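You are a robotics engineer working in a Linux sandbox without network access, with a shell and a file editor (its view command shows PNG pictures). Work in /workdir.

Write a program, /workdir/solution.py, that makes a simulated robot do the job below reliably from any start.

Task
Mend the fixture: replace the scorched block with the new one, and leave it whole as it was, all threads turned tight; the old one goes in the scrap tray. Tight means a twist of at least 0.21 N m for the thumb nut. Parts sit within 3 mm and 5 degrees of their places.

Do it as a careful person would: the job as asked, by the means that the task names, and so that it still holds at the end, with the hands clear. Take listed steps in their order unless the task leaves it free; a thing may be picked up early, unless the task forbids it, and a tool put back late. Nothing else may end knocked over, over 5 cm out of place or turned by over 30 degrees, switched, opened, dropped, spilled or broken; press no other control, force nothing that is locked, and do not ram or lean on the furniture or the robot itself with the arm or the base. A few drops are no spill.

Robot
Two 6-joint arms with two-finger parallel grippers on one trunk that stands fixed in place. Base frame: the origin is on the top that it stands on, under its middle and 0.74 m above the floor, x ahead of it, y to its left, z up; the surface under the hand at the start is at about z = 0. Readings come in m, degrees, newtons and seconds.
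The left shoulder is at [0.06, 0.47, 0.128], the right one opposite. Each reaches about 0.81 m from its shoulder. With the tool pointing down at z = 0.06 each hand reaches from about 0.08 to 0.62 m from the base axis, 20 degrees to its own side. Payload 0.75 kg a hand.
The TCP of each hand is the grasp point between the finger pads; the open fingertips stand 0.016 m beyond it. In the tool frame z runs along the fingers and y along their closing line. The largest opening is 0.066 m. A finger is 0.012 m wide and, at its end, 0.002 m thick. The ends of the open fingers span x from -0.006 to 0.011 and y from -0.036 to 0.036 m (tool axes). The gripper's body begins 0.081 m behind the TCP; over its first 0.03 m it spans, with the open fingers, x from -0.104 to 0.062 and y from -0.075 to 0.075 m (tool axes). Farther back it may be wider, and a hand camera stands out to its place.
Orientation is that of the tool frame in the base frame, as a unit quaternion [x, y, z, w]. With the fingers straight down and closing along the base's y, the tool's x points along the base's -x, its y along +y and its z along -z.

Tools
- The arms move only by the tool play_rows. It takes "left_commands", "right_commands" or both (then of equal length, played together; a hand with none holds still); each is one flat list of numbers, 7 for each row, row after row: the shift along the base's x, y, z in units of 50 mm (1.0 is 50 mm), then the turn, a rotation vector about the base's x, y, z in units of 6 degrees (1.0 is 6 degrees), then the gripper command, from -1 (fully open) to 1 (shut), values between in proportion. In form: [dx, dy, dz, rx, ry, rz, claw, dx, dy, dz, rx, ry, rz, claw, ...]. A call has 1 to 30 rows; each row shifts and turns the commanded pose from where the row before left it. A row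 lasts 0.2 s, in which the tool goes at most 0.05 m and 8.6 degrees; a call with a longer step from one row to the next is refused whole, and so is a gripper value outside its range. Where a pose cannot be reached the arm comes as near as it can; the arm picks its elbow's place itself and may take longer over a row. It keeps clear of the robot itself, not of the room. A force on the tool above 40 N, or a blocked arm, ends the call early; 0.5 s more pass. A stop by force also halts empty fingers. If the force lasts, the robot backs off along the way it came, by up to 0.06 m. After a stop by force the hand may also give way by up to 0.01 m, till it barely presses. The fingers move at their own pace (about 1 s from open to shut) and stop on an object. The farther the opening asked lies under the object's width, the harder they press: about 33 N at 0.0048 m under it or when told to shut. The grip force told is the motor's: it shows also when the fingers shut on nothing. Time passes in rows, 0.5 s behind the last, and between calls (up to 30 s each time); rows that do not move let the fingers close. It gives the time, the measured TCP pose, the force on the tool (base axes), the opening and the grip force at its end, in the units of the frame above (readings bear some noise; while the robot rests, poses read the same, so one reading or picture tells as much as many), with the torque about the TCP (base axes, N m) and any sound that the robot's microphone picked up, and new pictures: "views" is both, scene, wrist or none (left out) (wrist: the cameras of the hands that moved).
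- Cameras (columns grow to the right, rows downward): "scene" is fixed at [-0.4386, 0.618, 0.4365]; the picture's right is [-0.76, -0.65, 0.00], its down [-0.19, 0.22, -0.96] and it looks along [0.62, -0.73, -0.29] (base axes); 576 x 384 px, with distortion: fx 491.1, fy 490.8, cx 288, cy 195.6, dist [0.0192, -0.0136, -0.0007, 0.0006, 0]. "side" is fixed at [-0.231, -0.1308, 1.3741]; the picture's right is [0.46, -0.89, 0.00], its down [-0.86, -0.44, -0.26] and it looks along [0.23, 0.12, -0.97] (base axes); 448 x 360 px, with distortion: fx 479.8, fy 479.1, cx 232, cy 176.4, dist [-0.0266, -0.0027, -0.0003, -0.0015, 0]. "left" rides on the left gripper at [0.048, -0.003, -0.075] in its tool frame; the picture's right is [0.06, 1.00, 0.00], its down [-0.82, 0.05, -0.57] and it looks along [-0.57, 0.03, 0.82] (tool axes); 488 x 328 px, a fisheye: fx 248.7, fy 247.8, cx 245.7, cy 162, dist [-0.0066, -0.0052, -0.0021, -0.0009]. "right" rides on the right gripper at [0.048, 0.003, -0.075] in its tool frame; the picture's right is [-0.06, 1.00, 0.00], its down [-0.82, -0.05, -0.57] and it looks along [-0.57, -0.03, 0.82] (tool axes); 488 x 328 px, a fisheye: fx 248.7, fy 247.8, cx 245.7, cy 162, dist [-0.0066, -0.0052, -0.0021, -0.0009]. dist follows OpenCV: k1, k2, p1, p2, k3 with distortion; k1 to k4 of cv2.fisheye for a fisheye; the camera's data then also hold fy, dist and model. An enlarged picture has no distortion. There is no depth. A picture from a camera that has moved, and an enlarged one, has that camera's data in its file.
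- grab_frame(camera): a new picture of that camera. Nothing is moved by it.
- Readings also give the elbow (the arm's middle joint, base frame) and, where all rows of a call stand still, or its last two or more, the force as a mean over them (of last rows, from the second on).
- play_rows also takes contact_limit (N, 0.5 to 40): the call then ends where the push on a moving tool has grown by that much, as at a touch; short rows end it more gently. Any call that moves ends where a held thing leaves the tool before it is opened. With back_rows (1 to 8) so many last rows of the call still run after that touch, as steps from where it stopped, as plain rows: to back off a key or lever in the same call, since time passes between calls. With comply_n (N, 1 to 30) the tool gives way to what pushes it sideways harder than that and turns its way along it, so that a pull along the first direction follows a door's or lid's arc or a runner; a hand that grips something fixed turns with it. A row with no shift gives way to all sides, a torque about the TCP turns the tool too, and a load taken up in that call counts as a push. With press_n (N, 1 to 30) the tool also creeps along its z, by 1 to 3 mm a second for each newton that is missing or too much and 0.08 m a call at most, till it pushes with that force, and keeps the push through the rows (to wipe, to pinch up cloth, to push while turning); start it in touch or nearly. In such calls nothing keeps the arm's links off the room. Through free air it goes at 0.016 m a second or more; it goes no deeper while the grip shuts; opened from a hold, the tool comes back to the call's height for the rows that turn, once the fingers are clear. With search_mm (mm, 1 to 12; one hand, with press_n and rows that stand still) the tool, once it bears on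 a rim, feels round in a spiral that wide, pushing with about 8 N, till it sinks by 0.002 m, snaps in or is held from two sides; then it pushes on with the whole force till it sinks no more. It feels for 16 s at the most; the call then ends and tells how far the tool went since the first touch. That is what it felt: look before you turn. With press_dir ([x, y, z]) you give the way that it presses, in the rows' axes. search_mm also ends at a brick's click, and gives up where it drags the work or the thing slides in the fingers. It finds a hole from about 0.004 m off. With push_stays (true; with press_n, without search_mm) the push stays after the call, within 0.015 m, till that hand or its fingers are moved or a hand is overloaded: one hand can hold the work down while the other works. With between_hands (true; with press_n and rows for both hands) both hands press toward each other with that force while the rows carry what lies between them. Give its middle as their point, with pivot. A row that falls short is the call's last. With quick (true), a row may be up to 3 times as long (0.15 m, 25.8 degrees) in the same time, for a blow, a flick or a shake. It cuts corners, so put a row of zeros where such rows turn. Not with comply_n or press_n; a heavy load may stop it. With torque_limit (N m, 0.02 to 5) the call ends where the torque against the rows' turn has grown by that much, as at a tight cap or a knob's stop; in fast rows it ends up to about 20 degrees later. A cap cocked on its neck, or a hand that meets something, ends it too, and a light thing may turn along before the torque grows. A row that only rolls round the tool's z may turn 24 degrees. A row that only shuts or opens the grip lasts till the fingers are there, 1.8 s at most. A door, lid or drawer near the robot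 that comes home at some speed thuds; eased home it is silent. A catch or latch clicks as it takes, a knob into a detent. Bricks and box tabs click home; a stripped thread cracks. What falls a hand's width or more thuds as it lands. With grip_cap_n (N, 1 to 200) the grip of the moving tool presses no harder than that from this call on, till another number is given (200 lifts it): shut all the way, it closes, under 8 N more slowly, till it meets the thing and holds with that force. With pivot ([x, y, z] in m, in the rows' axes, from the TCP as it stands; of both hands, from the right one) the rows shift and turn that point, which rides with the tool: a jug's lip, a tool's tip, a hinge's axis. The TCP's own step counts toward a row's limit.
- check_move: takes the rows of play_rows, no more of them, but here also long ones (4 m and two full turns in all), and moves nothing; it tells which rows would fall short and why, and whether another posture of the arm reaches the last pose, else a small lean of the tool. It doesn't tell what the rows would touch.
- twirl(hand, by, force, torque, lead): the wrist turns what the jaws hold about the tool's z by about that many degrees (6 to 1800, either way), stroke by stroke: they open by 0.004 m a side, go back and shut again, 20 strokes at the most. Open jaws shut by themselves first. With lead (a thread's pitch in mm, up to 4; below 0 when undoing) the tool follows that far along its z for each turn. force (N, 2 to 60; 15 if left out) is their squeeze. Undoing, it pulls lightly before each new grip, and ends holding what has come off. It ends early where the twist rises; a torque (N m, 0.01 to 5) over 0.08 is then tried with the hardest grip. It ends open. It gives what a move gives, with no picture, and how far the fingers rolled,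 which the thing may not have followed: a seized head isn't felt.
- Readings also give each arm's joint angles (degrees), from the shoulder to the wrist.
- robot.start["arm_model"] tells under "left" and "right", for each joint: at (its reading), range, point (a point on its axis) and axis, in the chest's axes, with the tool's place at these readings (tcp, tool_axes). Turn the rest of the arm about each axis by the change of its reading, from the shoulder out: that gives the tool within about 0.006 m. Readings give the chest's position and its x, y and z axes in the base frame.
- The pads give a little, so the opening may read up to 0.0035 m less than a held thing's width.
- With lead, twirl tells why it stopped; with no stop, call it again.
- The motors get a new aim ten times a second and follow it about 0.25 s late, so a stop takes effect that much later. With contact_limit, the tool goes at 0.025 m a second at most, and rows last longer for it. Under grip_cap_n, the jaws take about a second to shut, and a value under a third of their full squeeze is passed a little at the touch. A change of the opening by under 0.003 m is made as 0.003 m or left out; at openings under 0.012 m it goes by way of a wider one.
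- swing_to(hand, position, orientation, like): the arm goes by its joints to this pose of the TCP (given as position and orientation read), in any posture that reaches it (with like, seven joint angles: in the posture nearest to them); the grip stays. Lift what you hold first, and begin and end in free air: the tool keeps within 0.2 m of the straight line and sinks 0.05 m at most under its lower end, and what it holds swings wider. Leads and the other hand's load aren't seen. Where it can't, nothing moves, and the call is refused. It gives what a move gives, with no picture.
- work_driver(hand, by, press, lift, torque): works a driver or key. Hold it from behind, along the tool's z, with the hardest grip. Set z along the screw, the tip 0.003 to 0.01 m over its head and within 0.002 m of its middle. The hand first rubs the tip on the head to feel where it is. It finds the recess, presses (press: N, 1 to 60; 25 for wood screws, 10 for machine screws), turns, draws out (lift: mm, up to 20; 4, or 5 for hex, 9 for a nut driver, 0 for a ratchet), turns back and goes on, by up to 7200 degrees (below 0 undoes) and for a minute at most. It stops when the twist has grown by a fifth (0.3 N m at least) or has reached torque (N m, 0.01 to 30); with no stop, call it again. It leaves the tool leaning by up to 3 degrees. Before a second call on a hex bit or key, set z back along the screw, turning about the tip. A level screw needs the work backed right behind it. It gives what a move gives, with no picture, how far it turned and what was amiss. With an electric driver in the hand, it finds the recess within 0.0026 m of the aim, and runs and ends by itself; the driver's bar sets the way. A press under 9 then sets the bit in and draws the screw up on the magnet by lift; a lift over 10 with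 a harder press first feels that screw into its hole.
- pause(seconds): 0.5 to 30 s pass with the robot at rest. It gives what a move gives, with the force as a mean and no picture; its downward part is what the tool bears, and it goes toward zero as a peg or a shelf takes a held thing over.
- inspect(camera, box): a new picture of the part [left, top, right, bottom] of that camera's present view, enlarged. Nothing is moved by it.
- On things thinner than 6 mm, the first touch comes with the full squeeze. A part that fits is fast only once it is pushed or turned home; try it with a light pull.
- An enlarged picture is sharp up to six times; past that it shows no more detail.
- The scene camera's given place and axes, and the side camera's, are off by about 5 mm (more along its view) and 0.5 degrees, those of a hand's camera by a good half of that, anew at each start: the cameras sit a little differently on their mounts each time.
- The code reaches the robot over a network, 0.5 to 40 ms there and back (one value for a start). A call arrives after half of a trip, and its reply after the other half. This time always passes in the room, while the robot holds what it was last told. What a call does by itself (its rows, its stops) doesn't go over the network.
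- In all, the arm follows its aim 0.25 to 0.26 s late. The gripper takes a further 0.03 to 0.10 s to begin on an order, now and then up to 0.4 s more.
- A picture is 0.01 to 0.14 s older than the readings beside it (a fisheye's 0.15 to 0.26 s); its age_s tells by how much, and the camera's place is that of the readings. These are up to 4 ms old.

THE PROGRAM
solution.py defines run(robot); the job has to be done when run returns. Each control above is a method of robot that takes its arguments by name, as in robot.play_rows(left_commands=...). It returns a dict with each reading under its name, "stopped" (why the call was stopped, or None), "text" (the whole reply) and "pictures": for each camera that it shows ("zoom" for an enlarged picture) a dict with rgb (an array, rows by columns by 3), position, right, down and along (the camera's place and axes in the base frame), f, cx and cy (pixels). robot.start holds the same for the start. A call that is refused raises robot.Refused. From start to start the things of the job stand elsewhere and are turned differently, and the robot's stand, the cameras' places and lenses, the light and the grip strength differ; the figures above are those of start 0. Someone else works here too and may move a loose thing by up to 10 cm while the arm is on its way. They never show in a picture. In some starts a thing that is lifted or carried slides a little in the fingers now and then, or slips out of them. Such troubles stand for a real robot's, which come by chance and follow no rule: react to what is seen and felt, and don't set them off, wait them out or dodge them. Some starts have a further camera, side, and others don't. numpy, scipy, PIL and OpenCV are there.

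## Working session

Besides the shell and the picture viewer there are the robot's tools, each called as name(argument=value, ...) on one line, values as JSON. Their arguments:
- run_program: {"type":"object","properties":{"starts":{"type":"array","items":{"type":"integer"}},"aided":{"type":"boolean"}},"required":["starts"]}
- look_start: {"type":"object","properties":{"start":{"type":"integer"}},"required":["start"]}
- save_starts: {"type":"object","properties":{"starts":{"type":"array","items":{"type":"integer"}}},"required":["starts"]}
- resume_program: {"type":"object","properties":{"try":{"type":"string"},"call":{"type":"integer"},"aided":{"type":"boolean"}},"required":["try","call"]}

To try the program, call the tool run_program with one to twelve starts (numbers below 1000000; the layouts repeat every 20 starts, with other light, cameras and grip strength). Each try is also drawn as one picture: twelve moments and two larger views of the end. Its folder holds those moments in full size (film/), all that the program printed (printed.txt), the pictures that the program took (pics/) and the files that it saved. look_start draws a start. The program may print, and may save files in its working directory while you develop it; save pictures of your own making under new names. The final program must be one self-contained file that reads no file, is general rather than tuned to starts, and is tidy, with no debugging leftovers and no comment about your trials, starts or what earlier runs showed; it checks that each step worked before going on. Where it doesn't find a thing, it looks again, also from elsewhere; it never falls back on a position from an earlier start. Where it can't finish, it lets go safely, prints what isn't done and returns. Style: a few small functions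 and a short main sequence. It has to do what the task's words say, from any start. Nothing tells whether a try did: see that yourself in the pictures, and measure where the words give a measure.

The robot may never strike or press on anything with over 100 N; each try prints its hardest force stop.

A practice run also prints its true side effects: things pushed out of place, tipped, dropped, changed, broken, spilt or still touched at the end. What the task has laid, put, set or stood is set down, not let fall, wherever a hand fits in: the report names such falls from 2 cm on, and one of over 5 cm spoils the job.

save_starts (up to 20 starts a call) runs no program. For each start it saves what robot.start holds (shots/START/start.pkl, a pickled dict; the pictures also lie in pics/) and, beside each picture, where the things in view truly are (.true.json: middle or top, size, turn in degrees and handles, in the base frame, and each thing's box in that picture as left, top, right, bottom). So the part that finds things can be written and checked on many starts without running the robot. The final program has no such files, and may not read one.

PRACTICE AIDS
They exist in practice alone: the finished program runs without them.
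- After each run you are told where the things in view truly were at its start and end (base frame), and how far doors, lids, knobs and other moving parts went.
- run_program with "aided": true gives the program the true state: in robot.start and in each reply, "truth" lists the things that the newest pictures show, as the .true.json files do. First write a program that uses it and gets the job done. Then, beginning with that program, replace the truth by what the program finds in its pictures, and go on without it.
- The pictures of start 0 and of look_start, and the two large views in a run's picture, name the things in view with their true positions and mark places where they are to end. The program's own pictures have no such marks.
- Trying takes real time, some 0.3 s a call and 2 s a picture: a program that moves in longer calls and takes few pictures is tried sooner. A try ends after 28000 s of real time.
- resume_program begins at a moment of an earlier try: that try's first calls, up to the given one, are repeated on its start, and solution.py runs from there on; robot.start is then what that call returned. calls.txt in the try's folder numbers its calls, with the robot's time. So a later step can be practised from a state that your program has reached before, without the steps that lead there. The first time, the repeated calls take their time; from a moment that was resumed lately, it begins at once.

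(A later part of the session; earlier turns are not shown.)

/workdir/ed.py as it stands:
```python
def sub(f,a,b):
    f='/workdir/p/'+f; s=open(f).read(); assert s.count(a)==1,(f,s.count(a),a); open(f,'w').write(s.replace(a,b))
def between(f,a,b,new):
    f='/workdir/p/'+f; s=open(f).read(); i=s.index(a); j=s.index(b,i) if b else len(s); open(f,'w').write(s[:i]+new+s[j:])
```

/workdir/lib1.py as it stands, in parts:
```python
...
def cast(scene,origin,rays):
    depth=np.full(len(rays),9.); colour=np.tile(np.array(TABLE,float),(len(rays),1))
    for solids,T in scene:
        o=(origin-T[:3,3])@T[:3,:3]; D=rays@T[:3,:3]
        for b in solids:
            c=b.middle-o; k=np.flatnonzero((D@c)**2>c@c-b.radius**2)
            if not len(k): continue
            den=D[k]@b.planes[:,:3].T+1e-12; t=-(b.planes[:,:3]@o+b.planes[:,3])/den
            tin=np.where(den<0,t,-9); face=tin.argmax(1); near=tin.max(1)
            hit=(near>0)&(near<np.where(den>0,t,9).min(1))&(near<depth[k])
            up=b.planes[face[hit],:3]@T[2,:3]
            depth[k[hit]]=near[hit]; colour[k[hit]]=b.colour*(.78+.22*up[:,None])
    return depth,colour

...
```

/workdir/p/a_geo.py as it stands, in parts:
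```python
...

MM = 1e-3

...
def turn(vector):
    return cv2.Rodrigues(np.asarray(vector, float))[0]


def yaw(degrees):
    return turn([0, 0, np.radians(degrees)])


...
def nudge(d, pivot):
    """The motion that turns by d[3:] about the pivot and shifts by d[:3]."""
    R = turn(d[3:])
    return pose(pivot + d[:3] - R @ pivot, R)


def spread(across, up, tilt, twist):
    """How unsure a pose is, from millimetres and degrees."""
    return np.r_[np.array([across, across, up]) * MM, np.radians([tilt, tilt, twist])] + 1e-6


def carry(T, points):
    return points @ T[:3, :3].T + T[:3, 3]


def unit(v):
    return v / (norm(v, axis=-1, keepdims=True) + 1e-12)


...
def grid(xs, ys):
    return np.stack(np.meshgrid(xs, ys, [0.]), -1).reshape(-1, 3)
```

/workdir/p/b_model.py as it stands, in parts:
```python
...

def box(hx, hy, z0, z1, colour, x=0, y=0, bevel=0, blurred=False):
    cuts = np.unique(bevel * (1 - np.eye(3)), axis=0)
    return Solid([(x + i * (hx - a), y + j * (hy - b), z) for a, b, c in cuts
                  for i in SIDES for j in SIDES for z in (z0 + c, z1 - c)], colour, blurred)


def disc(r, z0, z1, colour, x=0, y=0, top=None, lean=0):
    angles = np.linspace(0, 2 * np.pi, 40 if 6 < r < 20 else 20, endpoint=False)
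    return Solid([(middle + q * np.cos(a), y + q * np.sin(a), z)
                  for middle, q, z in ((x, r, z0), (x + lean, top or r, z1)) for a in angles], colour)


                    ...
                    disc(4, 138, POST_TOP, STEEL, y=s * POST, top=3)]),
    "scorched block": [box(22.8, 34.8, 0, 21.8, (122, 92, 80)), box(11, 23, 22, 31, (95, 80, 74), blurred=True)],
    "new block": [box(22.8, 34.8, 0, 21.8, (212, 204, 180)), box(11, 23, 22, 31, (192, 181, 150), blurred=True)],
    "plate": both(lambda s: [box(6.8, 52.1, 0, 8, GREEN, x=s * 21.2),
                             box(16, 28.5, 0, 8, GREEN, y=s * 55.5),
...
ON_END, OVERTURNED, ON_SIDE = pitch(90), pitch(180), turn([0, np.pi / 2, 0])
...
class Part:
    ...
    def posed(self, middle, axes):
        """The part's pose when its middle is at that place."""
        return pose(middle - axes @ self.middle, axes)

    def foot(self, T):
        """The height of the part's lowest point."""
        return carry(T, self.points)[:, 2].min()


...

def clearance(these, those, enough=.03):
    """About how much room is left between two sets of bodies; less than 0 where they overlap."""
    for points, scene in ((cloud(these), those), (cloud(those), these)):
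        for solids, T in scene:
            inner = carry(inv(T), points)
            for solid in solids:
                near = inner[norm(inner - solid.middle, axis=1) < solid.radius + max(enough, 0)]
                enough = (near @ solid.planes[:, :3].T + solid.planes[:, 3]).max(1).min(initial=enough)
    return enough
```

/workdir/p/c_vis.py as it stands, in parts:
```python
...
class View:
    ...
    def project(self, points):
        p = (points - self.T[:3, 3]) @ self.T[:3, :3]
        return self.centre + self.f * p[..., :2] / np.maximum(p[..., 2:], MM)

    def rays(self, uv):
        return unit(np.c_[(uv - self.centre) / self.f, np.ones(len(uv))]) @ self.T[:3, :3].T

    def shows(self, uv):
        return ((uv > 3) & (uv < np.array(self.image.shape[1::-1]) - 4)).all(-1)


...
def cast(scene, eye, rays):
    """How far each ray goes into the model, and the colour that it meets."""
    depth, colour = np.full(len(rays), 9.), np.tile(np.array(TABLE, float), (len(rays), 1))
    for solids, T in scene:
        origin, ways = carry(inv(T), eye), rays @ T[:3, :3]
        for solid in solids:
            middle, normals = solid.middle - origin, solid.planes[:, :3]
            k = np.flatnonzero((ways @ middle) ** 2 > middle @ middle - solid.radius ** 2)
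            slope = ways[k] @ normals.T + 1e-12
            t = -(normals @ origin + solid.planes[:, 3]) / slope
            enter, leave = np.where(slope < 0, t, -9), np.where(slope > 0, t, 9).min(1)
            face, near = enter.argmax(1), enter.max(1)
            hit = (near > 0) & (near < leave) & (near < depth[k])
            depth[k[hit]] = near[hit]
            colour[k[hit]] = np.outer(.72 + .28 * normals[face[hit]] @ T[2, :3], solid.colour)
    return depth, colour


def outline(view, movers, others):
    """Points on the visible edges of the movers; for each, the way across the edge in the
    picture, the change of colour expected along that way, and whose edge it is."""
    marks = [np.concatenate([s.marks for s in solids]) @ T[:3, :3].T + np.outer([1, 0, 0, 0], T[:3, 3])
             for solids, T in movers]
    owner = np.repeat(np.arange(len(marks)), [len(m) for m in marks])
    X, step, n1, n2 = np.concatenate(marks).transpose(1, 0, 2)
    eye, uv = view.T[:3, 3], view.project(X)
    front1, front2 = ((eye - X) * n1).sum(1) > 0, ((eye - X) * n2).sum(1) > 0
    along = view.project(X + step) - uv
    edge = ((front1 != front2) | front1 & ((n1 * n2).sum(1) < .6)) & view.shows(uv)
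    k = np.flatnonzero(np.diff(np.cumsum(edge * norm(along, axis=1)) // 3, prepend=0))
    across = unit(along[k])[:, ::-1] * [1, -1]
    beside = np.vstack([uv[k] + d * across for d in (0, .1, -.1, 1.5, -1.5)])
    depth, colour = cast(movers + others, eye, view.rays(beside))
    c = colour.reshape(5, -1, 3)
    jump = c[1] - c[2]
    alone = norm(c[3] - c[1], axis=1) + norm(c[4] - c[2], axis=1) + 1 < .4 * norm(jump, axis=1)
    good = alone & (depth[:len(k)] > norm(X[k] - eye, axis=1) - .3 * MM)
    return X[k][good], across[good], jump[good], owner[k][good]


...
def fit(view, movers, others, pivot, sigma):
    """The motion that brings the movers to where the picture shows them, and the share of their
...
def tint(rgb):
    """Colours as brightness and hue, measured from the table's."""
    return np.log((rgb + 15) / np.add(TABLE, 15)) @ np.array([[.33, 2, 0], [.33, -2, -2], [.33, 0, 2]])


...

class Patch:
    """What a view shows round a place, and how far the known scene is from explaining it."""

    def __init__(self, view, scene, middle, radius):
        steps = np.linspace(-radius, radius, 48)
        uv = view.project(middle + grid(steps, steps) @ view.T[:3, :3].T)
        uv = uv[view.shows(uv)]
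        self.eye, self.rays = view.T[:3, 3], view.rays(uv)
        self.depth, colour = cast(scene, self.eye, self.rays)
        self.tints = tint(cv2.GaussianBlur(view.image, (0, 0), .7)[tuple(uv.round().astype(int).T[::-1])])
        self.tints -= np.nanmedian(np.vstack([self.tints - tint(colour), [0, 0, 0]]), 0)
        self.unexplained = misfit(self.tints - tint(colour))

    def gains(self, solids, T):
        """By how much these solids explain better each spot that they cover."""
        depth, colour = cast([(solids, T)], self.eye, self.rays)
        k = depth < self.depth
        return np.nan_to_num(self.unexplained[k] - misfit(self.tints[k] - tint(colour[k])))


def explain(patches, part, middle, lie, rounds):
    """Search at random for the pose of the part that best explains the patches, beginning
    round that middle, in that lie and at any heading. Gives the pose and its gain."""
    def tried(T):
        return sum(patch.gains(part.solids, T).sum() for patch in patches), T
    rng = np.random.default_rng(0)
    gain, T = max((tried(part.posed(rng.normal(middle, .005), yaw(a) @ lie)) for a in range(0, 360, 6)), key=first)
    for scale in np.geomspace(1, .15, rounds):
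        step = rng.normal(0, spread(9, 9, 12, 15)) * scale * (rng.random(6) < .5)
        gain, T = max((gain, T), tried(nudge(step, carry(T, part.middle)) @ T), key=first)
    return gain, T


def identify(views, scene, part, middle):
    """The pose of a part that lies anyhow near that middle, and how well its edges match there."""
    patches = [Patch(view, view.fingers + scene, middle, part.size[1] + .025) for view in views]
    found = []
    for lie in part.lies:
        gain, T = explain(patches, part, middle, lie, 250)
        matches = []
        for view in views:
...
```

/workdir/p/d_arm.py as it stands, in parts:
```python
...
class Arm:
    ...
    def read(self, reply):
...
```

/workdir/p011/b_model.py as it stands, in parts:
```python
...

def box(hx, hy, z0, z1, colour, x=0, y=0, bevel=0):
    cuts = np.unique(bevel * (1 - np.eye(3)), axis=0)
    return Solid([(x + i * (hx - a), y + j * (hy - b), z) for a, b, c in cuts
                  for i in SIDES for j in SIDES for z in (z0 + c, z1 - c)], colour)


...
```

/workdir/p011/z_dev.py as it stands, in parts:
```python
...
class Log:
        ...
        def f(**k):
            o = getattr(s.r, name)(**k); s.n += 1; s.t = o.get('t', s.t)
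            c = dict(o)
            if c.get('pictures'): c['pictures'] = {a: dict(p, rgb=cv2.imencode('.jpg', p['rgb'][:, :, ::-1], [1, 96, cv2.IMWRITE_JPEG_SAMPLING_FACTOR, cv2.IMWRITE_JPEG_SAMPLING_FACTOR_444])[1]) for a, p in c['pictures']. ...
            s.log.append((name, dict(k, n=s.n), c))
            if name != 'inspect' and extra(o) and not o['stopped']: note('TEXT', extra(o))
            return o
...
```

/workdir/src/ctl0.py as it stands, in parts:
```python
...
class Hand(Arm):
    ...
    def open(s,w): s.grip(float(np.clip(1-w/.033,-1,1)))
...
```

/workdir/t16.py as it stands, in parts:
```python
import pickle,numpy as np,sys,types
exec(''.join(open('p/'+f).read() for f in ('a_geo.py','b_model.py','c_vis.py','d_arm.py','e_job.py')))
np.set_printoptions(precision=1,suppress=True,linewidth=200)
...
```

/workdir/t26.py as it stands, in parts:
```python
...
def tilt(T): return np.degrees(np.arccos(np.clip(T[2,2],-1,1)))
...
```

```bash
cd /workdir; cat p/z_dev.py; echo ------; cat off.py; echo ------; cat t22.py; echo ------; cat t26.py; echo ------; cat t27.py; echo -----; cat tmp/x2.py; ls runs | tail -30; df -h . | tail -1
```

```text
# ======================= development harness
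import pickle, time, traceback, base64, zlib, io, sys
np.set_printoptions(precision=2, suppress=True, linewidth=200)
OUT = open('out.txt', 'w'); STATE = {}
def mm(v): return (np.asarray(v) * 1000).round(1)
def note(*a): r = STATE['robot']; print('%4d %5.0f' % (r.n, r.t), *a, file=OUT, flush=True)
def extra(o): return ' ; '.join(l for l in o['text'].split('\n') if not l.startswith(('left', 'right', 'chest', 't:', 'truth')))[:300]
class Log:
    def __init__(s, robot): s.r = robot; s.start = robot.start; s.Refused = robot.Refused; s.log = []; s.n = 0; s.t = 0
    def __getattr__(s, name):
        def f(**k):
            o = getattr(s.r, name)(**k); s.n += 1; s.t = o.get('t', s.t)
            c = dict(o)
            if c.get('pictures'): c['pictures'] = {a: dict(p, rgb=cv2.imencode('.jpg', p['rgb'][:, :, ::-1], [1, 96, cv2.IMWRITE_JPEG_SAMPLING_FACTOR, cv2.IMWRITE_JPEG_SAMPLING_FACTOR_444])[1]) for a, p in c['pictures'].items()}
            s.log.append((name, dict(k, n=s.n), c))
            if name != 'inspect' and extra(o) and not o['stopped']: note('TEXT', extra(o))
            return o
        return f
def show(hand, view, D=None):
    im = np.clip(view.image[:, :, ::-1], 0, 255).astype('u1').copy()
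    for uv, res, w in getattr(view, 'last', []):
        for p, r, ww in zip(uv, res, w):
            cv2.circle(im, tuple(int(x) for x in np.round(p * 8)), 5, (0, 255, 0) if ww > 0 and abs(r) < 1 else (0, 0, 255), -1, cv2.LINE_AA, 3)
    r = STATE['robot']; cv2.imwrite('d%04d.jpg' % r.n, im)
    r.log.append(('show', dict(n=r.n, hand=hand.name, cam=view.T, T=hand.T, q=hand.q, D=D, gain=hand.gain, width=hand.width, held=hand.held and hand.held.name, parts=[(p.name, p.T, p.mounted) for p in hand.parts]), None))
def snap(hand):
    r = STATE['robot']; o = r.grab_frame(camera='scene'); cv2.imwrite('s%04d.jpg' % r.n, o['pictures']['scene']['rgb'][:, :, ::-1])
    for t in o.get('truth', []): note('    truth', t['name'], t.get('centre'), t.get('yaw'), t.get('tilt'), t.get('foot_top_z'))
def survey(hand, part):
    if hand.feels(part): return
    hand.held = None; hand.grip(.066); hand.glide(at_height(hand.T, .2)); show(hand, hand.view())
    for T in hand.lookouts: hand.travel(T); show(hand, hand.view())
def checkpoint(name, *args):
    hands = STATE['hands']; parts = hands[0].parts; r = STATE['robot']
    note('=====', name, *[getattr(a, 'name', getattr(a, '__name__', '')) for a in args])
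    r.log.append(('check', dict(n=r.n, name=name, hands=[{k: parts.index(v) if isinstance(v, Part) else v for k, v in h.__dict__.items() if k not in ('robot', 'parts', 'o')} for h in hands],
                                parts=[{k: v for k, v in p.__dict__.items() if k not in ('solids', 'points')} for p in parts]), None))
def restore(robot, c):
    parts = []
    for d in c['parts']: p = Part(d['name']); keep = {k: getattr(p, k) for k in ('width', 'hold', 'entry', 'size')}; p.__dict__.update(d, **keep); parts.append(p)
    hands = []
    for d in c['hands']:
        h = Hand.__new__(Hand); h.__dict__.update(d, robot=robot, parts=parts, o=robot.start); h.held = None if h.held is None else parts[h.held]; hands.append(h)
    STATE['hands'] = hands; robot.n = c['n']
    return hands, parts
_run = run
def run(robot):
    robot = STATE['robot'] = Log(robot); t0 = time.time()
    try:
        if 'CHECK' in globals(): resume(*restore(robot, pickle.loads(zlib.decompress(base64.b64decode(CHECK)))))
        else: _run(robot)
    except Exception:
        note(traceback.format_exc()); print('CRASH', traceback.format_exc()[-300:])
    finally:
        pickle.dump(({k: v for k, v in robot.start.items() if k != 'pictures'}, robot.log), open('log.pkl', 'wb'))
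        print('real %.0f s' % (time.time() - t0))
------
"""offline access to logged views"""
import pickle,glob,time,sys
src=''.join(open('/workdir/p/'+f).read() for f in sorted(__import__('os').listdir('/workdir/p')) if f[0]!='z' and f.endswith('.py'))
exec(compile(src,'all.py','exec'))
np.set_printoptions(precision=2,suppress=True,linewidth=200)
def mm(v): return (np.asarray(v)*1000).round(1)
def note(*a): pass
def show(*a): pass
def load(d):
    st,log=pickle.load(open(d+'/log.pkl','rb')); out=[]; pic=None
    for n,k,o in log:
        if n=='inspect': pic=o
        if n=='show': out.append(dict(k,pic=pic['pictures']['zoom'],truth=pic.get('truth'),kind='show'))
        if n in('landed','check'): out.append(dict(k,kind=n))
    return st,out
def mkview(e):
    p=dict(e['pic']); p['rgb']=cv2.imdecode(p['rgb'],1)[:,:,::-1]
    v=View(p,e['cam'],e['gain']); v.fingers=[(FINGERS[s],e['T']@pose([0,s*e['width']/2,0])) for s in SIDES]; return v
def mkparts(e):
    ps=[]
    for n,T,m in e['parts']: p=Part(n); p.T,p.mounted=T,m; ps.append(p)
    return ps
def draw(v,bods,col=(0,255,0),im=None):
    if im is None: im=np.clip(v.image[:,:,::-1],0,255).astype('u1').copy()
    for solids,T in bods:
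        X=carry(T,np.concatenate([s.marks[:,0] for s in solids])); X=X[carry(inv(v.T),X)[:,2]>.01]
        for p in v.project(X):
            if 0<=p[0]<im.shape[1]-1 and 0<=p[1]<im.shape[0]-1: im[int(p[1]+.5),int(p[0]+.5)]=col
    return im
def sheet(ims,cols,scale=1,f='/workdir/tmp/m.png'):
    ims=[cv2.resize(i,None,fx=scale,fy=scale,interpolation=cv2.INTER_AREA) for i in ims]; ims+= [ims[0]*0]*(-len(ims)%cols)
    cv2.imwrite(f,np.vstack([np.hstack(ims[i:i+cols]) for i in range(0,len(ims),cols)]))
------
# stage 1: candidates in lookout views
from off import *
from multiprocessing import Pool
def cases(d):
    st,L=load(d); out=[]
    t=[t for e in L if e.get('truth') for t in e['truth'] if t['name']=='leaflet'][0]
    fx=[t for t in st['truth'] if t['name']=='nest plate'][0]['centre']
    W=[e for e in L if e.get('parts')][0]['parts'][0][1]@pose([-fx[0],-fx[1],0]); leaf=W@pose([*t['centre'][:2],0],yaw(t['yaw']+90))
    for e in L:
        if e['kind']=='check' and e['name']=='dropped': out.append(dict(look=[],close=[],part=e['part'],W=W,leaf=leaf,d=d[-3:]))
        elif e.get('tag')=='lookout': out[-1]['look'].append(e)
        elif e.get('tag')=='close': out[-1]['close'].append(e)
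        elif e['kind']=='landed': out[-1]['t']=e['t']
    return [c for c in out if c.get('t')]
def world(c,e):
    ps=mkparts(e); a,b=Part('leaflet'),Part('robot'); a.T,b.T=c['leaf'],c['W']; return ps+[a,b]
def job(d):
    R=[]
    for c in cases(d):
        true=carry(c['W'],np.array(c['t']['centre'])); s=''; c['cands']=[]
        for e in c['look'][:6]:
            ps=world(c,e); part=ps[c['part']]; v=mkview(e); scene=v.fingers+bodies(p for p in ps if p is not part)
            turns=[yaw(a) for a in ([0] if part.round else range(-90,90,15))]
            for sc,P in likely_spots(v,scene,part):
                T=part.posed(P,np.eye(3))
                eye=v.T[:3,3]; ray=unit(carry(T,part.middle)-eye); off=norm(np.cross(true-eye,ray))
                c['cands'].append((e['n'],T,sc,off<.012+part.size[1]*.4))
        R.append((c['d'],c['part'],part.name,c['t']['tilt'],c['t']['foot_top_z'][0],c['cands']))
    return R
if __name__=='__main__':
    with Pool(2) as p: R=sum(p.map(job,sorted(glob.glob('runs/014*'))),[])
    pickle.dump(R,open('tmp/cands.pkl','wb'))
    for name in sorted({r[2] for r in R}):
        print(name,' '.join('%d/%d'%(100*max([x[2] for x in r[5] if x[3]],default=0),100*max([x[2] for x in r[5] if not x[3]],default=0)) for r in R if r[2]==name))
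------
from t22 import *
def tilt(T): return np.degrees(np.arccos(np.clip(T[2,2],-1,1)))
def job(d):
    R=[]
    for c in cases(d):
        true=carry(c['W'],np.array(c['t']['centre'])); rec=[]; hit=None
        for e in c['look'][:6]:
            ps=world(c,e); part=ps[c['part']]; v=mkview(e); scene=bodies(p for p in ps if p is not part)
            for sc,P in likely_spots(v,scene,part):
                eye=v.T[:3,3]; ok=norm(np.cross(true-eye,unit(P-eye)))<.012+part.size[1]*.4
                if sc<.15: continue
                b=identify([v],scene,part,P)[0]; rec.append((e['n'],P,sc,ok,b))
            if any(r[3] and r[4][2]>.6 for r in rec): break
        R.append((c['d'],c['part'],part.name,c['t'],rec))
    return R
if __name__=='__main__':
    with Pool(2) as p: R=sum(p.map(job,sorted(glob.glob('runs/014*'))),[])
    pickle.dump(R,open('tmp/cands.pkl','wb'))
    for name in sorted({r[2] for r in R}):
        f=lambda x:'%d:%d:%d'%(100*x[2],100*x[4][2],x[4][3])
        print(name,'TRUE',' '.join(f(max((x for x in r[4] if x[3]),key=lambda x:x[4][2])) if any(x[3] for x in r[4]) else r[0]+'-' for r in R if r[2]==name))
        F=sorted((x for r in R if r[2]==name for x in r[4] if not x[3]),key=lambda x:-x[4][2]); print('    FALSE',len(F),' '.join(f(x) for x in F[:9]))
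------
from t26 import *
R=pickle.load(open('tmp/cands.pkl','rb'))
def job(d):
    out=[]; C=cases(d)
    for c in C:
        r=[r for r in R if r[0]==c['d'] and r[1]==c['part']][0]; true=carry(c['W'],np.array(c['t']['centre']))
        e=c['look'][0]; ps=world(c,e); part=ps[c['part']]; scene=bodies(p for p in ps if p is not part)
        same=[carry(c['W'],np.array(k['t']['centre'])) for k in C if k['t']['name']==c['t']['name']]
        for n,P,sc,ok,b in r[4]:
            if b[2]>.55 and min(norm(carry(b[1],part.middle)-s) for s in same)>.03:
                v=mkview([e for e in c['look'] if e['n']==n][0]); out.append(('FALSE %s %s m%d g%d a%d'%(c['d'],part.name,b[2]*100,b[3],b[4]*1e3),crop(v,part,b[1])))
        good=[x for x in r[4] if x[3] and x[4][2]>.55]
        if len(c['close'])<2: continue
        P=carry(good[0][4][1],part.middle) if good else true
        V=[mkview(e) for e in c['close']]; F=identify(V,scene,part,P); s,T,m,g,a=F[0]
        tl=tilt(T); tt=c['t']['tilt']
        if part.name in('sleeve','collar'): tl,tt=min(tl,180-tl),min(tt,180-tt)
        err=mm(carry(T,part.size*[0,0,.5])-true)
        bad=abs(tl-tt)>10 or norm(err)>9 or m<.6
        out.append(('%s %s %s tilt %d/%d err %s m%d g%d a%d ratio %.2f'%('BAD' if bad else 'ok',c['d'],part.name,tl,tt,err,m*100,g,a*1e3,F[1][0]/s),crop(V[0],part,T) if bad else None,abs(tl-tt),norm(err),m,F[1][0]/s if norm(gap(T,F[1][1])[3:])>.5 and abs(tilt(T)-tilt(F[1][1]))>30 else 0))
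    return out
def crop(v,part,T):
    c=carry(T,part.middle); w=v.f*(part.size[1]*1.2+.02)/norm(c-v.T[:3,3]); k=80/w; uv=v.project(c)
    im=cv2.warpAffine(v.image,np.array([[k,0,80-k*uv[0]],[0,k,80-k*uv[1]]]),(160,160)); u=View(dict(rgb=im,f=v.f*k,cx=0,cy=0),v.T,1); u.centre=(v.centre-uv)*k+80
    im=np.clip(im[:,:,::-1],0,255).astype('u1').copy()
    for p in u.project(outline(u,[(part.solids,T)],[])[0]): im[int(p[1]+.5),int(p[0]+.5)]=(0,0,255)
    return im
if __name__=='__main__':
    with Pool(2) as p: O=sum(p.map(job,sorted(glob.glob('runs/014*'))),[])
    for o in O:
        if o[1] is not None or o[5]>.8: print(o[0])
    A=np.array([o[2:] for o in O if o[0][:2]=='ok']); print(len(A),np.percentile(A,[5,50,90,100],axis=0))
    sheet([o[1] for o in O if o[1] is not None],8)
-----

NAMES = {'nut': 'thumb nut', 'collar': 'thrust collar', 'sleeve': 'spacer sleeve', 'bridge': 'pressure bridge', 'plate': 'nest plate'}
def shot(hand, tag, window=(84, 0, 408, 200)):
    v = hand.view(window); r = STATE['robot']; tr = r.log[-1][2].get('truth', []); show(hand, v); r.log[-1][1]['tag'] = tag; return tr
def probe(hand, part, tag):
    keep = part.mounted, part.T; seated(hand, part); STATE['robot'].log[-1][1]['tag'] = tag; note('PROBE', tag); part.mounted, part.T = keep
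def _run(robot):
    parts = []; hands = left, right = [Hand(robot, name, parts) for name in ("left", "right")]
    STATE.update(hands=hands); rng = np.random.default_rng(int(robot.start['left_position'][0] * 1e4))
    for hand in hands: hand.calibrate()
    place = find_fixture(hands)
    old, *stack = [Part(name, place @ pose([0, y * MM, z * MM]), True) for name, y, z in STACK]
    new, tray = Part("new block", old.seat), Part("tray")
    parts += [Part("fixture", place, True), old, *stack, new, tray]
    new.T, tray.T = flat(seek(left, new)), flat(seek(right, tray))
    right.travel(right.lookouts[0])
    for p in ((.28, .1, .31), (.38, .05, .32)):
        left.travel(pose(p, DOWN)); shot(left, 'leaf'); shot(left, 'leafwide', (44, 0, 444, 328))
    known = []
    for part in stack[::-1] + [old, new]:
        hand = left if ((part.seat - place)[1, 3] if part.round else place[1, 3] + .015) > 0 else right
        hand = right if part is old else left if part is new else hand
        for h in hands:
            if h is not hand: h.travel(h.lookouts[0])
        try:
            if part is not new:
                hand.claw = float(max(-1, 1 - (part.width + .016) / .033)); hand.travel(hand.gripping(part, gate(hand, part))); probe(hand, part, 'present')
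            pick(hand, part)
            hand.travel(hand.bringing(gate(hand, part)))
            goal = tray.T @ pose(axes=yaw(-heading(tray.T))) if part is old else free_place(hand, part)
            A, B, C = hand.T, hand.bringing(at_height(goal, CLEAR)), hand.bringing(raised(goal, .05))
            u = rng.uniform(0, 1.5); mix = lambda P, Q, f: nudge(gap(P, Q) * f, P[:3, 3]) @ P
            if u > 1: hand.glide(B); hand.glide(mix(B, C, 2 * (u - 1)))
            else: hand.glide(mix(A, B, u))
            note('DROP', part.name, '%.2f' % u, mm(hand.T[:3, 3]))
            hand.claw = -1.; hand.held = None; part.T = None
            hand.glide(B if u < 1 else hand.T); robot.pause(seconds=2)
            hand.travel(hand.gripping(part, gate(hand, part)))
            try: probe(hand, part, 'absent')
            except Mishap as e: note('PROBEFAIL', e)
            part.T, part.mounted = None, False
            checkpoint('dropped', hand, part); robot.log[-1][1]['part'] = parts.index(part)
            o = robot.grab_frame(camera='scene'); cv2.imwrite('s%04d.jpg' % robot.n, o['pictures']['scene']['rgb'][:, :, ::-1]); truth = list(o['truth'])
            def mine():
                for t in truth:
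                    if t['name'] == NAMES.get(part.name, part.name) and all(norm(np.subtract(t['centre'], c)) > .012 for c in known + [carry(p.T, p.size * [0, 0, .5]) for p in parts if p.mounted and p.name == part.name]): return t
            for h in sorted(hands, key=lambda h: h is not hand):
                for T in h.lookouts: h.travel(T); truth += shot(h, 'lookout')
                h.travel(h.lookouts[1]); h.travel(h.lookouts[0])
                if mine() and mine()['centre'][1] * h.side > -.03: break
            t = mine(); note('LANDED', part.name, '%.2f' % u, t and (t['centre'], t['yaw'], t['tilt'], t['foot_top_z']))
            robot.log.append(('landed', dict(t=t, part=parts.index(part)), None))
            if not t: continue
            known.append(t['centre']); c = np.array(t['centre']); h = left if c[1] > 0 else right
            if not (-.2 < c[0] < .6): continue
            for dx in (-.045, .045):
                for f in (0, .25, .5, .75):
                    p = c + [dx, 0, 0] + f * (h.lookouts[1][:3, 3] - c); p[2] = np.clip(1.4 * (p[0] - .17), .2, .3)
                    r = norm(p[:2] - h.points[0][:2])
                    if .18 < r < .54 and (p[0] > .11 or abs(p[1]) > .17): break
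                h.travel(h.lookouts[1]) if dx < 0 else 0
                h.travel(pose(p, h.facing)); shot(h, 'close')
            h.travel(h.lookouts[1])
            if t['tilt'] < 3 and t['foot_top_z'][0] < .002: part.T = pose(c * [1, 1, 0] + (place[:3, 3] - np.round(place[:3, 3], 2)), yaw(t['yaw'] + 90))
        except Mishap as e:
            note('MISHAP', e); snap(hand); hand.held = None; hand.grip(.066); hand.glide(at_height(hand.T, .2)); break
010_start105
010_start109
010_start115
011_start202
011_start204
011_start206
011_start207
011_start209
011_start210
011_start211
011_start212
011_start213
011_start214
011_start215
011_start219
012_start0
013_start0
013_start1
014_start300
014_start301
014_start302
014_start303
014_start305
014_start307
014_start309
014_start310
014_start312
014_start313
014_start315
014_start316
/dev/vda        252G  3.6G   78G   5% /
```

View /workdir/start0/pics/000_scene.png

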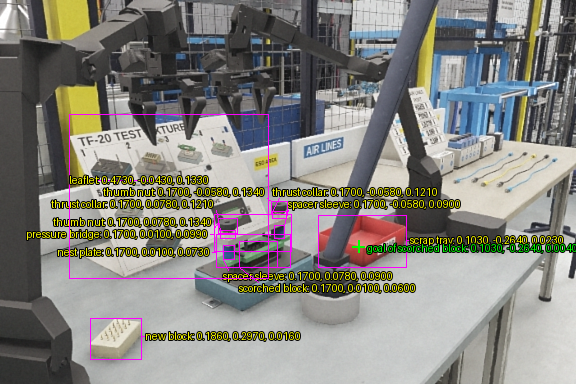

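```bash
cd /workdir; cp -r p p014; cat > tmp/e1.py <<'EOF'
from ed import *
sub('b_model.py','''    "scorched block": [box(22.8, 34.8, 0, 21.8, (122, 92, 80)), box(11, 23, 22, 31, (95, 80, 74), blurred=True)],
    "new block": [box(22.8, 34.8, 0, 21.8, (212, 204, 180)), box(11, 23, 22, 31, (192, 181, 150), blurred=True)],
''','''    "scorched block": pin_block((122, 92, 80), (70, 62, 60)),
    "new block": pin_block((212, 204, 180), (195, 175, 120)),
''')
sub('b_model.py','''def box(hx, hy, z0, z1, colour, x=0, y=0, bevel=0, blurred=False):''','''def box(hx, hy, z0, z1, colour, x=0, y=0, bevel=0):''')
sub('b_model.py','''(z0 + c, z1 - c)], colour, blurred)''','''(z0 + c, z1 - c)], colour)''')
sub('b_model.py','''    angles = np.linspace(0, 2 * np.pi, 40 if 6 < r < 20 else 20, endpoint=False)''','''    angles = np.linspace(0, 2 * np.pi, 6 if r < 2 else 40 if 6 < r < 20 else 20, endpoint=False)''')
sub('b_model.py','''for a in angles], colour)
''','''for a in angles], colour, r < 2)


def pin_block(colour, pins):
    return [box(22.8, 34.8, 0, 21.8, colour)] + [disc(1.9, 21.8, 31, pins, x, y, top=1.2)
                                                 for x in (-10, 0, 10) for y in range(-22, 23, 11)]
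''')
between('b_model.py','def clearance(',None,'')
sub('c_vis.py','''    depth, colour = np.full(len(rays), 9.), np''','''    depth, colour = np.full(len(rays), FAR), np''')
sub('c_vis.py','''            slope = ways[k] @ normals.T + 1e-12
''','''            if not len(k):
                continue
            slope = ways[k] @ normals.T + 1e-12
''')
sub('c_vis.py','np.where(slope < 0, t, -9), np.where(slope > 0, t, 9).min(1)','np.where(slope < 0, t, -FAR), np.where(slope > 0, t, FAR).min(1)')
sub('a_geo.py','MM = 1e-3','MM, FAR = 1e-3, 1e3')
sub('c_vis.py','''def outline(view''','''class Room:
    """A map of how high things stand on the table, and of the room between them at each height."""
    CELL, CORNER, SHAPE = 2 * MM, np.array([-.3, -.6, 0]), (500, 600, 150)

    def __init__(self, scene):
        xs, ys, zs = (low + np.arange(n) * self.CELL for low, n in zip(self.CORNER, self.SHAPE))
        eye = np.array([.2, 0, FAR / 2])
        self.tops = np.maximum(eye[2] - cast(scene, eye, unit(grid(xs, ys) - eye))[0], 0).reshape(len(ys), -1).T
        self.layers = np.dstack([cv2.distanceTransform((self.tops < z).astype("u1"), cv2.DIST_L2, 3)
                                 .clip(0, 255).astype("u1") for z in zs])

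    def cells(self, points):
        index = np.clip(((points - self.CORNER) / self.CELL).round(), 0, np.subtract(self.SHAPE, 1))
        return tuple(np.moveaxis(index.astype(int), -1, 0))

    def beside(self, points):
        return self.layers[self.cells(points)].min(-1) * self.CELL

    def below(self, points):
        return (points[..., 2] - self.tops[self.cells(points)[:2]]).min(-1)


def outline(view''')
between('c_vis.py','class Patch:',None,'''class Patch:
    """What a view shows round a place, and how far the known scene is from explaining it."""

    def __init__(self, view, scene, middle, radius):
        steps = np.linspace(-radius, radius, 56)
        uv = view.project(middle + grid(steps, steps) @ view.T[:3, :3].T)
        uv = uv[view.shows(uv)]
        self.eye, self.rays = view.T[:3, 3], view.rays(uv)
        self.depth, colour = cast(view.fingers + scene, self.eye, self.rays)
        self.tints = tint(cv2.GaussianBlur(view.image, (0, 0), .7)[tuple(uv.round().astype(int).T[::-1])])
        self.tints -= np.nanmedian(np.vstack([self.tints - tint(colour), [0, 0, 0]]), 0).clip(-.15, .15)
        self.unexplained = self.misfit(self.tints - tint(colour))

    @staticmethod
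    def misfit(difference):
        """What is merely too dark counts less: it may lie in a shadow."""
        return misfit(difference - np.minimum(difference, 0) * [SH, 0, 0])

    def gain(self, solids, T):
        """By how much these solids explain the patch better."""
        depth, colour = cast([(solids, T)], self.eye, self.rays)
        k = depth < self.depth
        return np.nansum(self.unexplained[k] - self.misfit(self.tints[k] - tint(colour[k])))


def explain(patches, part, guesses, sigma):
    """Search at random, from the best of these guesses on, for the pose that best explains the patches."""
    def tried(T):
        return sum(patch.gain(part.solids, T) for patch in patches), T
    rng = np.random.default_rng(0)
    gain, T = max(map(tried, guesses), key=first)
    for scale in np.geomspace(1, .12, 200):
        step = rng.normal(0, sigma) * scale * (rng.random(6) < .6)
        gain, T = max((gain, T), tried(nudge(step, carry(T, part.middle)) @ T), key=first)
    return T


def identify(views, scene, room, part, middle):
    """The pose of a part that lies anyhow near that middle, and how well its edges match there."""
    def judged(T, odds):
        matches, gain = [], 0
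        for view, patch in zip(views, patches):
            D, match = fit(view, [(part.solids, T)], view.fingers + scene, carry(T, part.middle), spread(1.5, 1.5, 1 if odds == 1 else 3, 3))
            T, matches, gain = D @ T, matches + [match], gain + patch.gain(part.solids, D @ T)
        afloat = max(room.below(carry(T, part.points)), -part.foot(T))
        return odds * gain * np.mean(matches) / (1 + (afloat / .012) ** 2), T, np.mean(matches) * (gain > 0), gain, afloat

    patches = [Patch(view, scene, middle, part.size[1] + .025) for view in views]
    rng, found = np.random.default_rng(0), []
    for lie in part.lies:
        guesses = [part.posed(rng.normal(middle, .005), yaw(a) @ lie) for a in range(0, 360, 6)]
        level = explain(patches, part, guesses, spread(9, 9, 0, 15))
        found += [judged(level, 1), judged(explain(patches, part, [level], spread(6, 6, 15, 10)), ODDS)]
    return sorted(found, key=first)[::-1]

SH, ODDS = .4, .85

''')
EOF
PYTHONPATH=. python3 tmp/e1.py
sed -i 's/identify(\[v\],scene,part,P)/identify([v],scene,room,part,P)/; s/for sc,P in likely_spots(v,scene,part):/room=Room(scene)\n            for sc,P in likely_spots(v,scene,part):/' t26.py
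sed -i 's/identify(V,scene,part,P)/identify(V,scene,Room(scene),part,P)/' t27.py
export OMP_NUM_THREADS=1; time python3 t27.py; grep -H -B3 -A1 "left the tool\|not in the fingers" runs/0{08,09,10,11}*/out.txt | grep "STOPPED\|MISHAP" | cut -c1-220
```

```text
ok 300 new block tilt 0/0 err [0.7 0.  0.9] m85 g1054 a1 ratio 0.83
FALSE 301 nut m64 g109 a-7
FALSE 301 nut m100 g13 a-5
BAD 301 nut tilt 179/0 err [  2.9  -4.6 -21.5] m0 g0 a-20 ratio nan
BAD 301 nut tilt 0/0 err [-0.9  1.  -9.8] m62 g237 a9 ratio 0.83
FALSE 301 collar m66 g6 a-10
BAD 301 collar tilt 89/83 err [  1.6  -2.5 -13.5] m40 g281 a-31 ratio 0.91
BAD 301 new block tilt 179/0 err [ 0.2 -0.5 -8.2] m89 g462 a7 ratio 0.77
FALSE 302 nut m55 g53 a-5
BAD 302 nut tilt 17/174 err [  0.8 -36.2 -14. ] m18 g150 a14 ratio 0.06
BAD 302 bridge tilt 20/180 err [-3.9  1.3 -8. ] m64 g377 a14 ratio 0.97
BAD 303 plate tilt 179/0 err [ 0.5  0.6 -4.3] m93 g1113 a32 ratio 0.93
FALSE 305 nut m85 g54 a-7
BAD 305 scorched block tilt 62/121 err [1.8 6.8 3. ] m64 g1758 a2 ratio 0.39
FALSE 307 nut m56 g227 a-5
FALSE 307 nut m66 g232 a-5
FALSE 307 nut m69 g100 a-5
FALSE 307 nut m61 g184 a-14
BAD 307 bridge tilt 176/180 err [0.2 0.7 4.9] m58 g427 a0 ratio 0.45
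FALSE 309 nut m55 g378 a-7
FALSE 309 nut m64 g124 a-5
BAD 309 collar tilt 0/90 err [-5.  -7.1  6.5] m21 g332 a13 ratio 0.56
FALSE 310 nut m64 g220 a-8
BAD 310 bridge tilt 89/90 err [23.4  3.6  0. ] m67 g228 a0 ratio 0.92
BAD 312 nut tilt 0/90 err [ 6.9 -8.4 -8.7] m34 g626 a2 ratio 0.92
BAD 313 nut tilt 0/0 err [  3.   -3.2 -18.7] m43 g38 a-18 ratio 0.32
FALSE 313 nut m69 g82 a-9
FALSE 313 collar m72 g166 a-9
FALSE 313 collar m58 g115 a0
FALSE 313 collar m75 g148 a-5
FALSE 313 bridge m57 g98 a-8
BAD 315 scorched block tilt 90/1 err [ -8.3 -17.  -58.9] m58 g120 a25 ratio 0.93
ok 315 new block tilt 4/0 err [ 0.2 -0.2 -1.7] m90 g220 a4 ratio 0.89
FALSE 316 nut m77 g332 a1
BAD 316 nut tilt 11/0 err [ 8.5 -7.   1.9] m34 g393 a0 ratio 0.95
FALSE 316 collar m75 g88 a-1
BAD 316 collar tilt 0/11 err [-0.3 -0.6 -1.3] m88 g569 a-1 ratio 0.84
BAD 316 new block tilt 98/90 err [  5.   -0.5 -16. ] m50 g194 a2 ratio 0.40
96 [[0.04 0.46 0.81 0.  ]
 [0.23 1.7  0.91 0.  ]
 [0.7  4.   0.99 0.  ]
 [5.4  5.84 1.   0.89]]
runs/009_start9/out.txt: 226   298 STOPPED stopped in row 4 (left hand): the held thing left the tool; the commanded pose is now the measured one | stopped in row 4 (left hand): the held thing left the tool; the commande
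runs/010_start100/out.txt: 744   904 STOPPED stopped in row 3 (right hand): the held thing left the tool; the commanded pose is now the measured one | stopped in row 3 (right hand): the held thing left the tool; the comm
runs/010_start101/out.txt: 606   773 STOPPED stopped in row 7 (left hand): the held thing left the tool; the commanded pose is now the measured one | stopped in row 7 (left hand): the held thing left the tool; the comman
runs/010_start101/out.txt: 606   773 MISHAP the left arm was stopped (stopped in row 7 (left hand): the held thing left the tool; the commanded pose is now the measured one)
runs/010_start103/out.txt: 795   953 STOPPED stopped in row 3 (right hand): the held thing left the tool; the commanded pose is now the measured one | stopped in row 3 (right hand): the held thing left the tool; the comm
runs/010_start103/out.txt-1439  1640 STOPPED stopped in row 29 (left hand): the force on the tool passed its limit at 46 N (the readings are from after the stop); the commanded pose is now the measured one | stops so far
runs/010_start103/out.txt:1440  1641 STOPPED stopped in row 1 (left hand): the held thing left the tool; the commanded pose is now the measured one | stops so far: 1, the hardest at 46 N ; stopped in row 1 (left hand): t
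runs/010_start105/out.txt: 925  1187 STOPPED stopped in row 19 (left hand): the held thing left the tool; the commanded pose is now the measured one | stopped in row 19 (left hand): the held thing left the tool; the comm
runs/010_start109/out.txt: 338   471 STOPPED stopped in row 4 (right hand): the held thing left the tool; the commanded pose is now the measured one | stopped in row 4 (right hand): the held thing left the tool; the comm
runs/010_start109/out.txt: 338   471 MISHAP the right arm was stopped (stopped in row 4 (right hand): the held thing left the tool; the commanded pose is now the measured one)
runs/010_start115/out.txt: 345   485 STOPPED stopped in row 10 (right hand): the held thing left the tool; the commanded pose is now the measured one | heard: thud ; stopped in row 10 (right hand): the held thing left th
runs/010_start115/out.txt: 345   485 MISHAP the right arm was stopped (stopped in row 10 (right hand): the held thing left the tool; the commanded pose is now the measured one)
runs/011_start219/out.txt:  74   123 STOPPED stopped in row 7 (left hand): the held thing left the tool; the commanded pose is now the measured one | heard: thud ; stopped in row 7 (left hand): the held thing left the to
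runs/011_start219/out.txt:  74   123 MISHAP the left arm was stopped (stopped in row 7 (left hand): the held thing left the tool; the commanded pose is now the measured one)
runs/011_start219/out.txt: 387   520 STOPPED stopped in row 7 (right hand): the held thing left the tool; the commanded pose is now the measured one | stopped in row 7 (right hand): the held thing left the tool; the comm
runs/011_start219/out.txt: 387   520 MISHAP the right arm was stopped (stopped in row 7 (right hand): the held thing left the tool; the commanded pose is now the measured one)/workdir/t27.py:20: RuntimeWarning: invalid value encountered in scalar divide
  out.append(('%s %s %s tilt %d/%d err %s m%d g%d a%d ratio %.2f'%('BAD' if bad else 'ok',c['d'],part.name,tl,tt,err,m*100,g,a*1e3,F[1][0]/s),crop(V[0],part,T) if bad else None,abs(tl-tt),norm(err),m,F[1][0]/s if norm(gap(T,F[1][1])[3:])>.5 and abs(tilt(T)-tilt(F[1][1]))>30 else 0))

real	2m43.057s
user	4m39.870s
sys	0m3.475s
```

View /workdir/tmp/m.png

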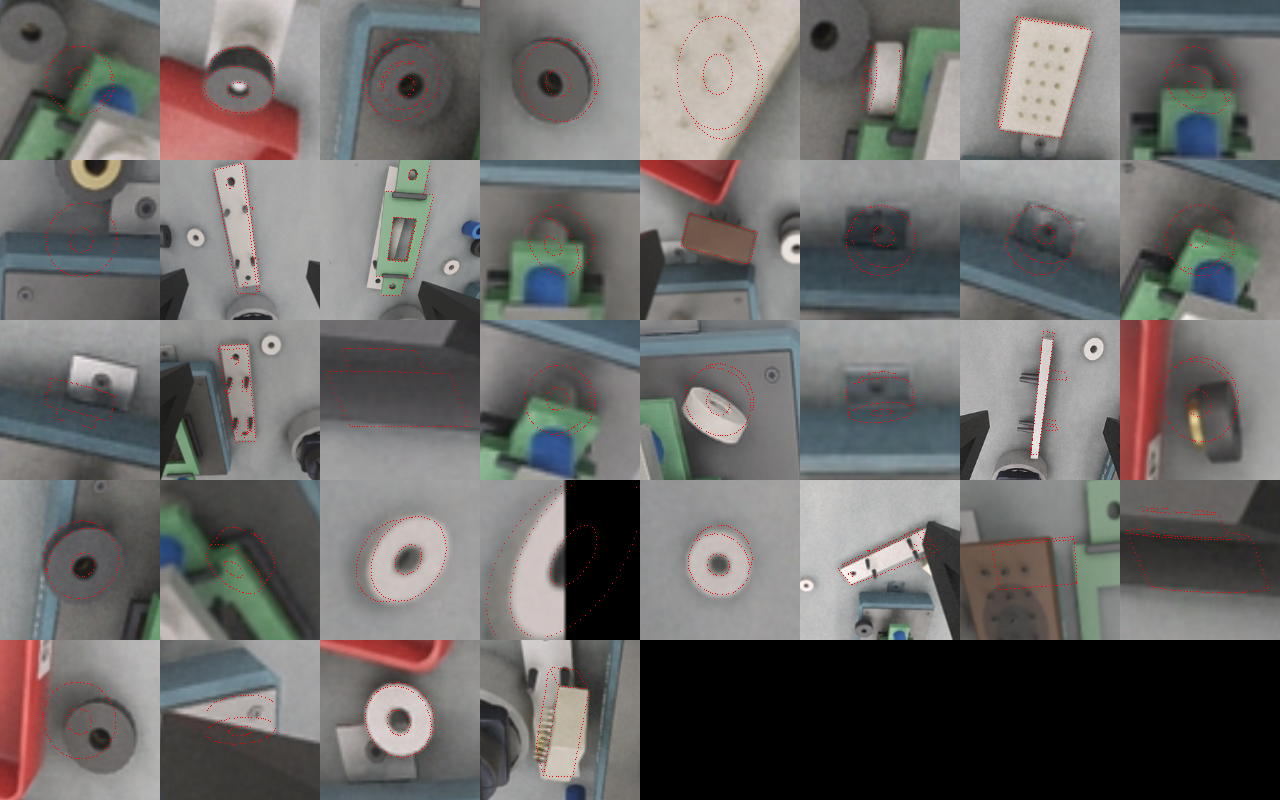

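```bash
cd /workdir; cat > tmp/e1.py <<'EOF'
from ed import *
between('c_vis.py','def identify(',None,'''def identify(views, scene, room, part, middle):
    """The pose of a part that lies anyhow near that middle, and how well its edges match there."""
    def judged(T, sigma):
        matches, gain = [], 0
        for view, patch in zip(views, patches):
            D, match = fit(view, [(part.solids, T)], view.fingers + scene, carry(T, part.middle), sigma)
            T, matches, gain = D @ T, matches + [match], gain + patch.gain(part.solids, D @ T)
        afloat = max(room.below(carry(T, part.points)), -part.foot(T))
        odds = (1 if part.level(T) else ODDS) / (1 + (afloat / .015) ** 2)
        return odds * max(gain, 0) * np.mean(matches) ** 2, T, np.mean(matches) * (gain > 0), gain, afloat

    patches = [Patch(view, scene, middle, part.size[1] + .025) for view in views]
    rng, found = np.random.default_rng(0), []
    for lie in part.lies:
        guesses = [part.posed(rng.normal(middle, .005), yaw(a) @ lie) for a in range(0, 360, 6)]
        level = explain(patches, part, guesses, spread(9, 9, 0, 15))
        found += [judged(level, spread(4, 4, .7, 6)),
                  judged(explain(patches, part, [level], spread(6, 6, 15, 10)), spread(3, 3, 5, 5))]
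    best = max(found, key=first)[1]
    found += [judged(part.posed(carry(best, part.middle), best[:3, :3] @ turn(np.pi * axis)), spread(1, 2, 1, 1))
              for axis in np.eye(3)]
    return sorted(found, key=first)[::-1]

SH, ODDS = .4, .8

''')
sub('b_model.py','''    def foot(self''','''    def level(self, T):
        return any(abs(T[2, 2] - lie[2, 2]) < .01 + .06 * (abs(lie[2, 2]) < .5) for lie in (np.eye(3), ON_END, OVERTURNED))

    def foot(self''')
EOF
PYTHONPATH=. python3 tmp/e1.py
python3 - <<'EOF'
s=open('t27.py').read()
i=s.index("        for n,P,sc,ok,b in r[4]:"); j=s.index("        good=")
s=s[:i]+s[j:]
s=s.replace("s,T,m,g,a=F[0]","s,T,m,g,a=F[0]; F=[F[0]]+[f for f in F if abs(tilt(f[1])-tilt(T))>30 and not (part.name in('sleeve','collar') and abs(180-tilt(f[1])-tilt(T))<30)]+[(0,T)]")
open('t27.py','w').write(s)
EOF
export OMP_NUM_THREADS=1; time python3 t27.py
```

```text
ok 300 plate tilt 2/0 err [1.1 1.  1.6] m92 g989 a0 ratio 0.83
BAD 300 new block tilt 179/0 err [ 1.6  0.4 -5.3] m94 g1270 a4 ratio 0.92
BAD 301 nut tilt 0/0 err [  5.2   0.7 -25.6] m0 g0 a-19 ratio nan
BAD 301 collar tilt 87/83 err [  1.5  -1.  -12.1] m42 g298 a-32 ratio 0.11
BAD 301 new block tilt 179/0 err [ 0.5  0.  -6.1] m87 g458 a5 ratio 0.58
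BAD 302 nut tilt 0/174 err [  8.2 -28.6 -44.1] m28 g68 a42 ratio 0.14
ok 302 scorched block tilt 0/0 err [-0.5  3.9 -2. ] m100 g4025 a-1 ratio 0.85
BAD 303 plate tilt 179/0 err [ 0.5  0.6 -4.3] m94 g1116 a32 ratio 0.97
ok 303 scorched block tilt 9/8 err [-1.2  0.3 -0.6] m94 g335 a1 ratio 0.81
ok 303 new block tilt 4/0 err [1.5 1.1 2.5] m97 g1111 a0 ratio 0.88
BAD 305 scorched block tilt 60/121 err [2.4 7.8 3.1] m67 g1752 a2 ratio 0.91
ok 310 plate tilt 6/5 err [-0.1 -0.4  1.7] m89 g993 a0 ratio 0.82
BAD 310 new block tilt 179/0 err [ 0.8  1.4 -7.9] m98 g1293 a7 ratio 0.99
BAD 312 nut tilt 0/90 err [ 4.8  0.7 -8.3] m41 g478 a1 ratio 0.31
BAD 313 nut tilt 0/0 err [-0.9 -0.8 -5.6] m0 g-155 a-5 ratio nan
ok 313 scorched block tilt 2/0 err [-1.6 -1.   1.1] m97 g4204 a0 ratio 0.98
BAD 315 scorched block tilt 90/1 err [ -6.3 -17.3 -48.9] m61 g319 a14 ratio 0.00
BAD 315 new block tilt 177/0 err [ 0.2 -0.3 -9.8] m96 g422 a10 ratio 0.59
ok 316 plate tilt 0/0 err [ 0.  -0.2  0.2] m95 g1032 a1 ratio 0.80
ok 316 scorched block tilt 0/0 err [-1.7  0.7 -3.7] m100 g3739 a0 ratio 0.84
BAD 316 new block tilt 98/90 err [  3.1  -1.  -12.2] m53 g120 a0 ratio 0.00
100 [[0.04 0.49 0.83 0.  ]
 [0.53 1.63 0.94 0.06]
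 [2.51 3.54 1.   0.78]
 [8.01 5.62 1.   0.98]]/workdir/t27.py:17: RuntimeWarning: invalid value encountered in scalar divide
  out.append(('%s %s %s tilt %d/%d err %s m%d g%d a%d ratio %.2f'%('BAD' if bad else 'ok',c['d'],part.name,tl,tt,err,m*100,g,a*1e3,F[1][0]/s),crop(V[0],part,T) if bad else None,abs(tl-tt),norm(err),m,F[1][0]/s if norm(gap(T,F[1][1])[3:])>.5 and abs(tilt(T)-tilt(F[1][1]))>30 else 0))
/workdir/t27.py:17: RuntimeWarning: invalid value encountered in scalar divide
  out.append(('%s %s %s tilt %d/%d err %s m%d g%d a%d ratio %.2f'%('BAD' if bad else 'ok',c['d'],part.name,tl,tt,err,m*100,g,a*1e3,F[1][0]/s),crop(V[0],part,T) if bad else None,abs(tl-tt),norm(err),m,F[1][0]/s if norm(gap(T,F[1][1])[3:])>.5 and abs(tilt(T)-tilt(F[1][1]))>30 else 0))

real	3m2.615s
user	5m27.001s
sys	0m3.787s
```

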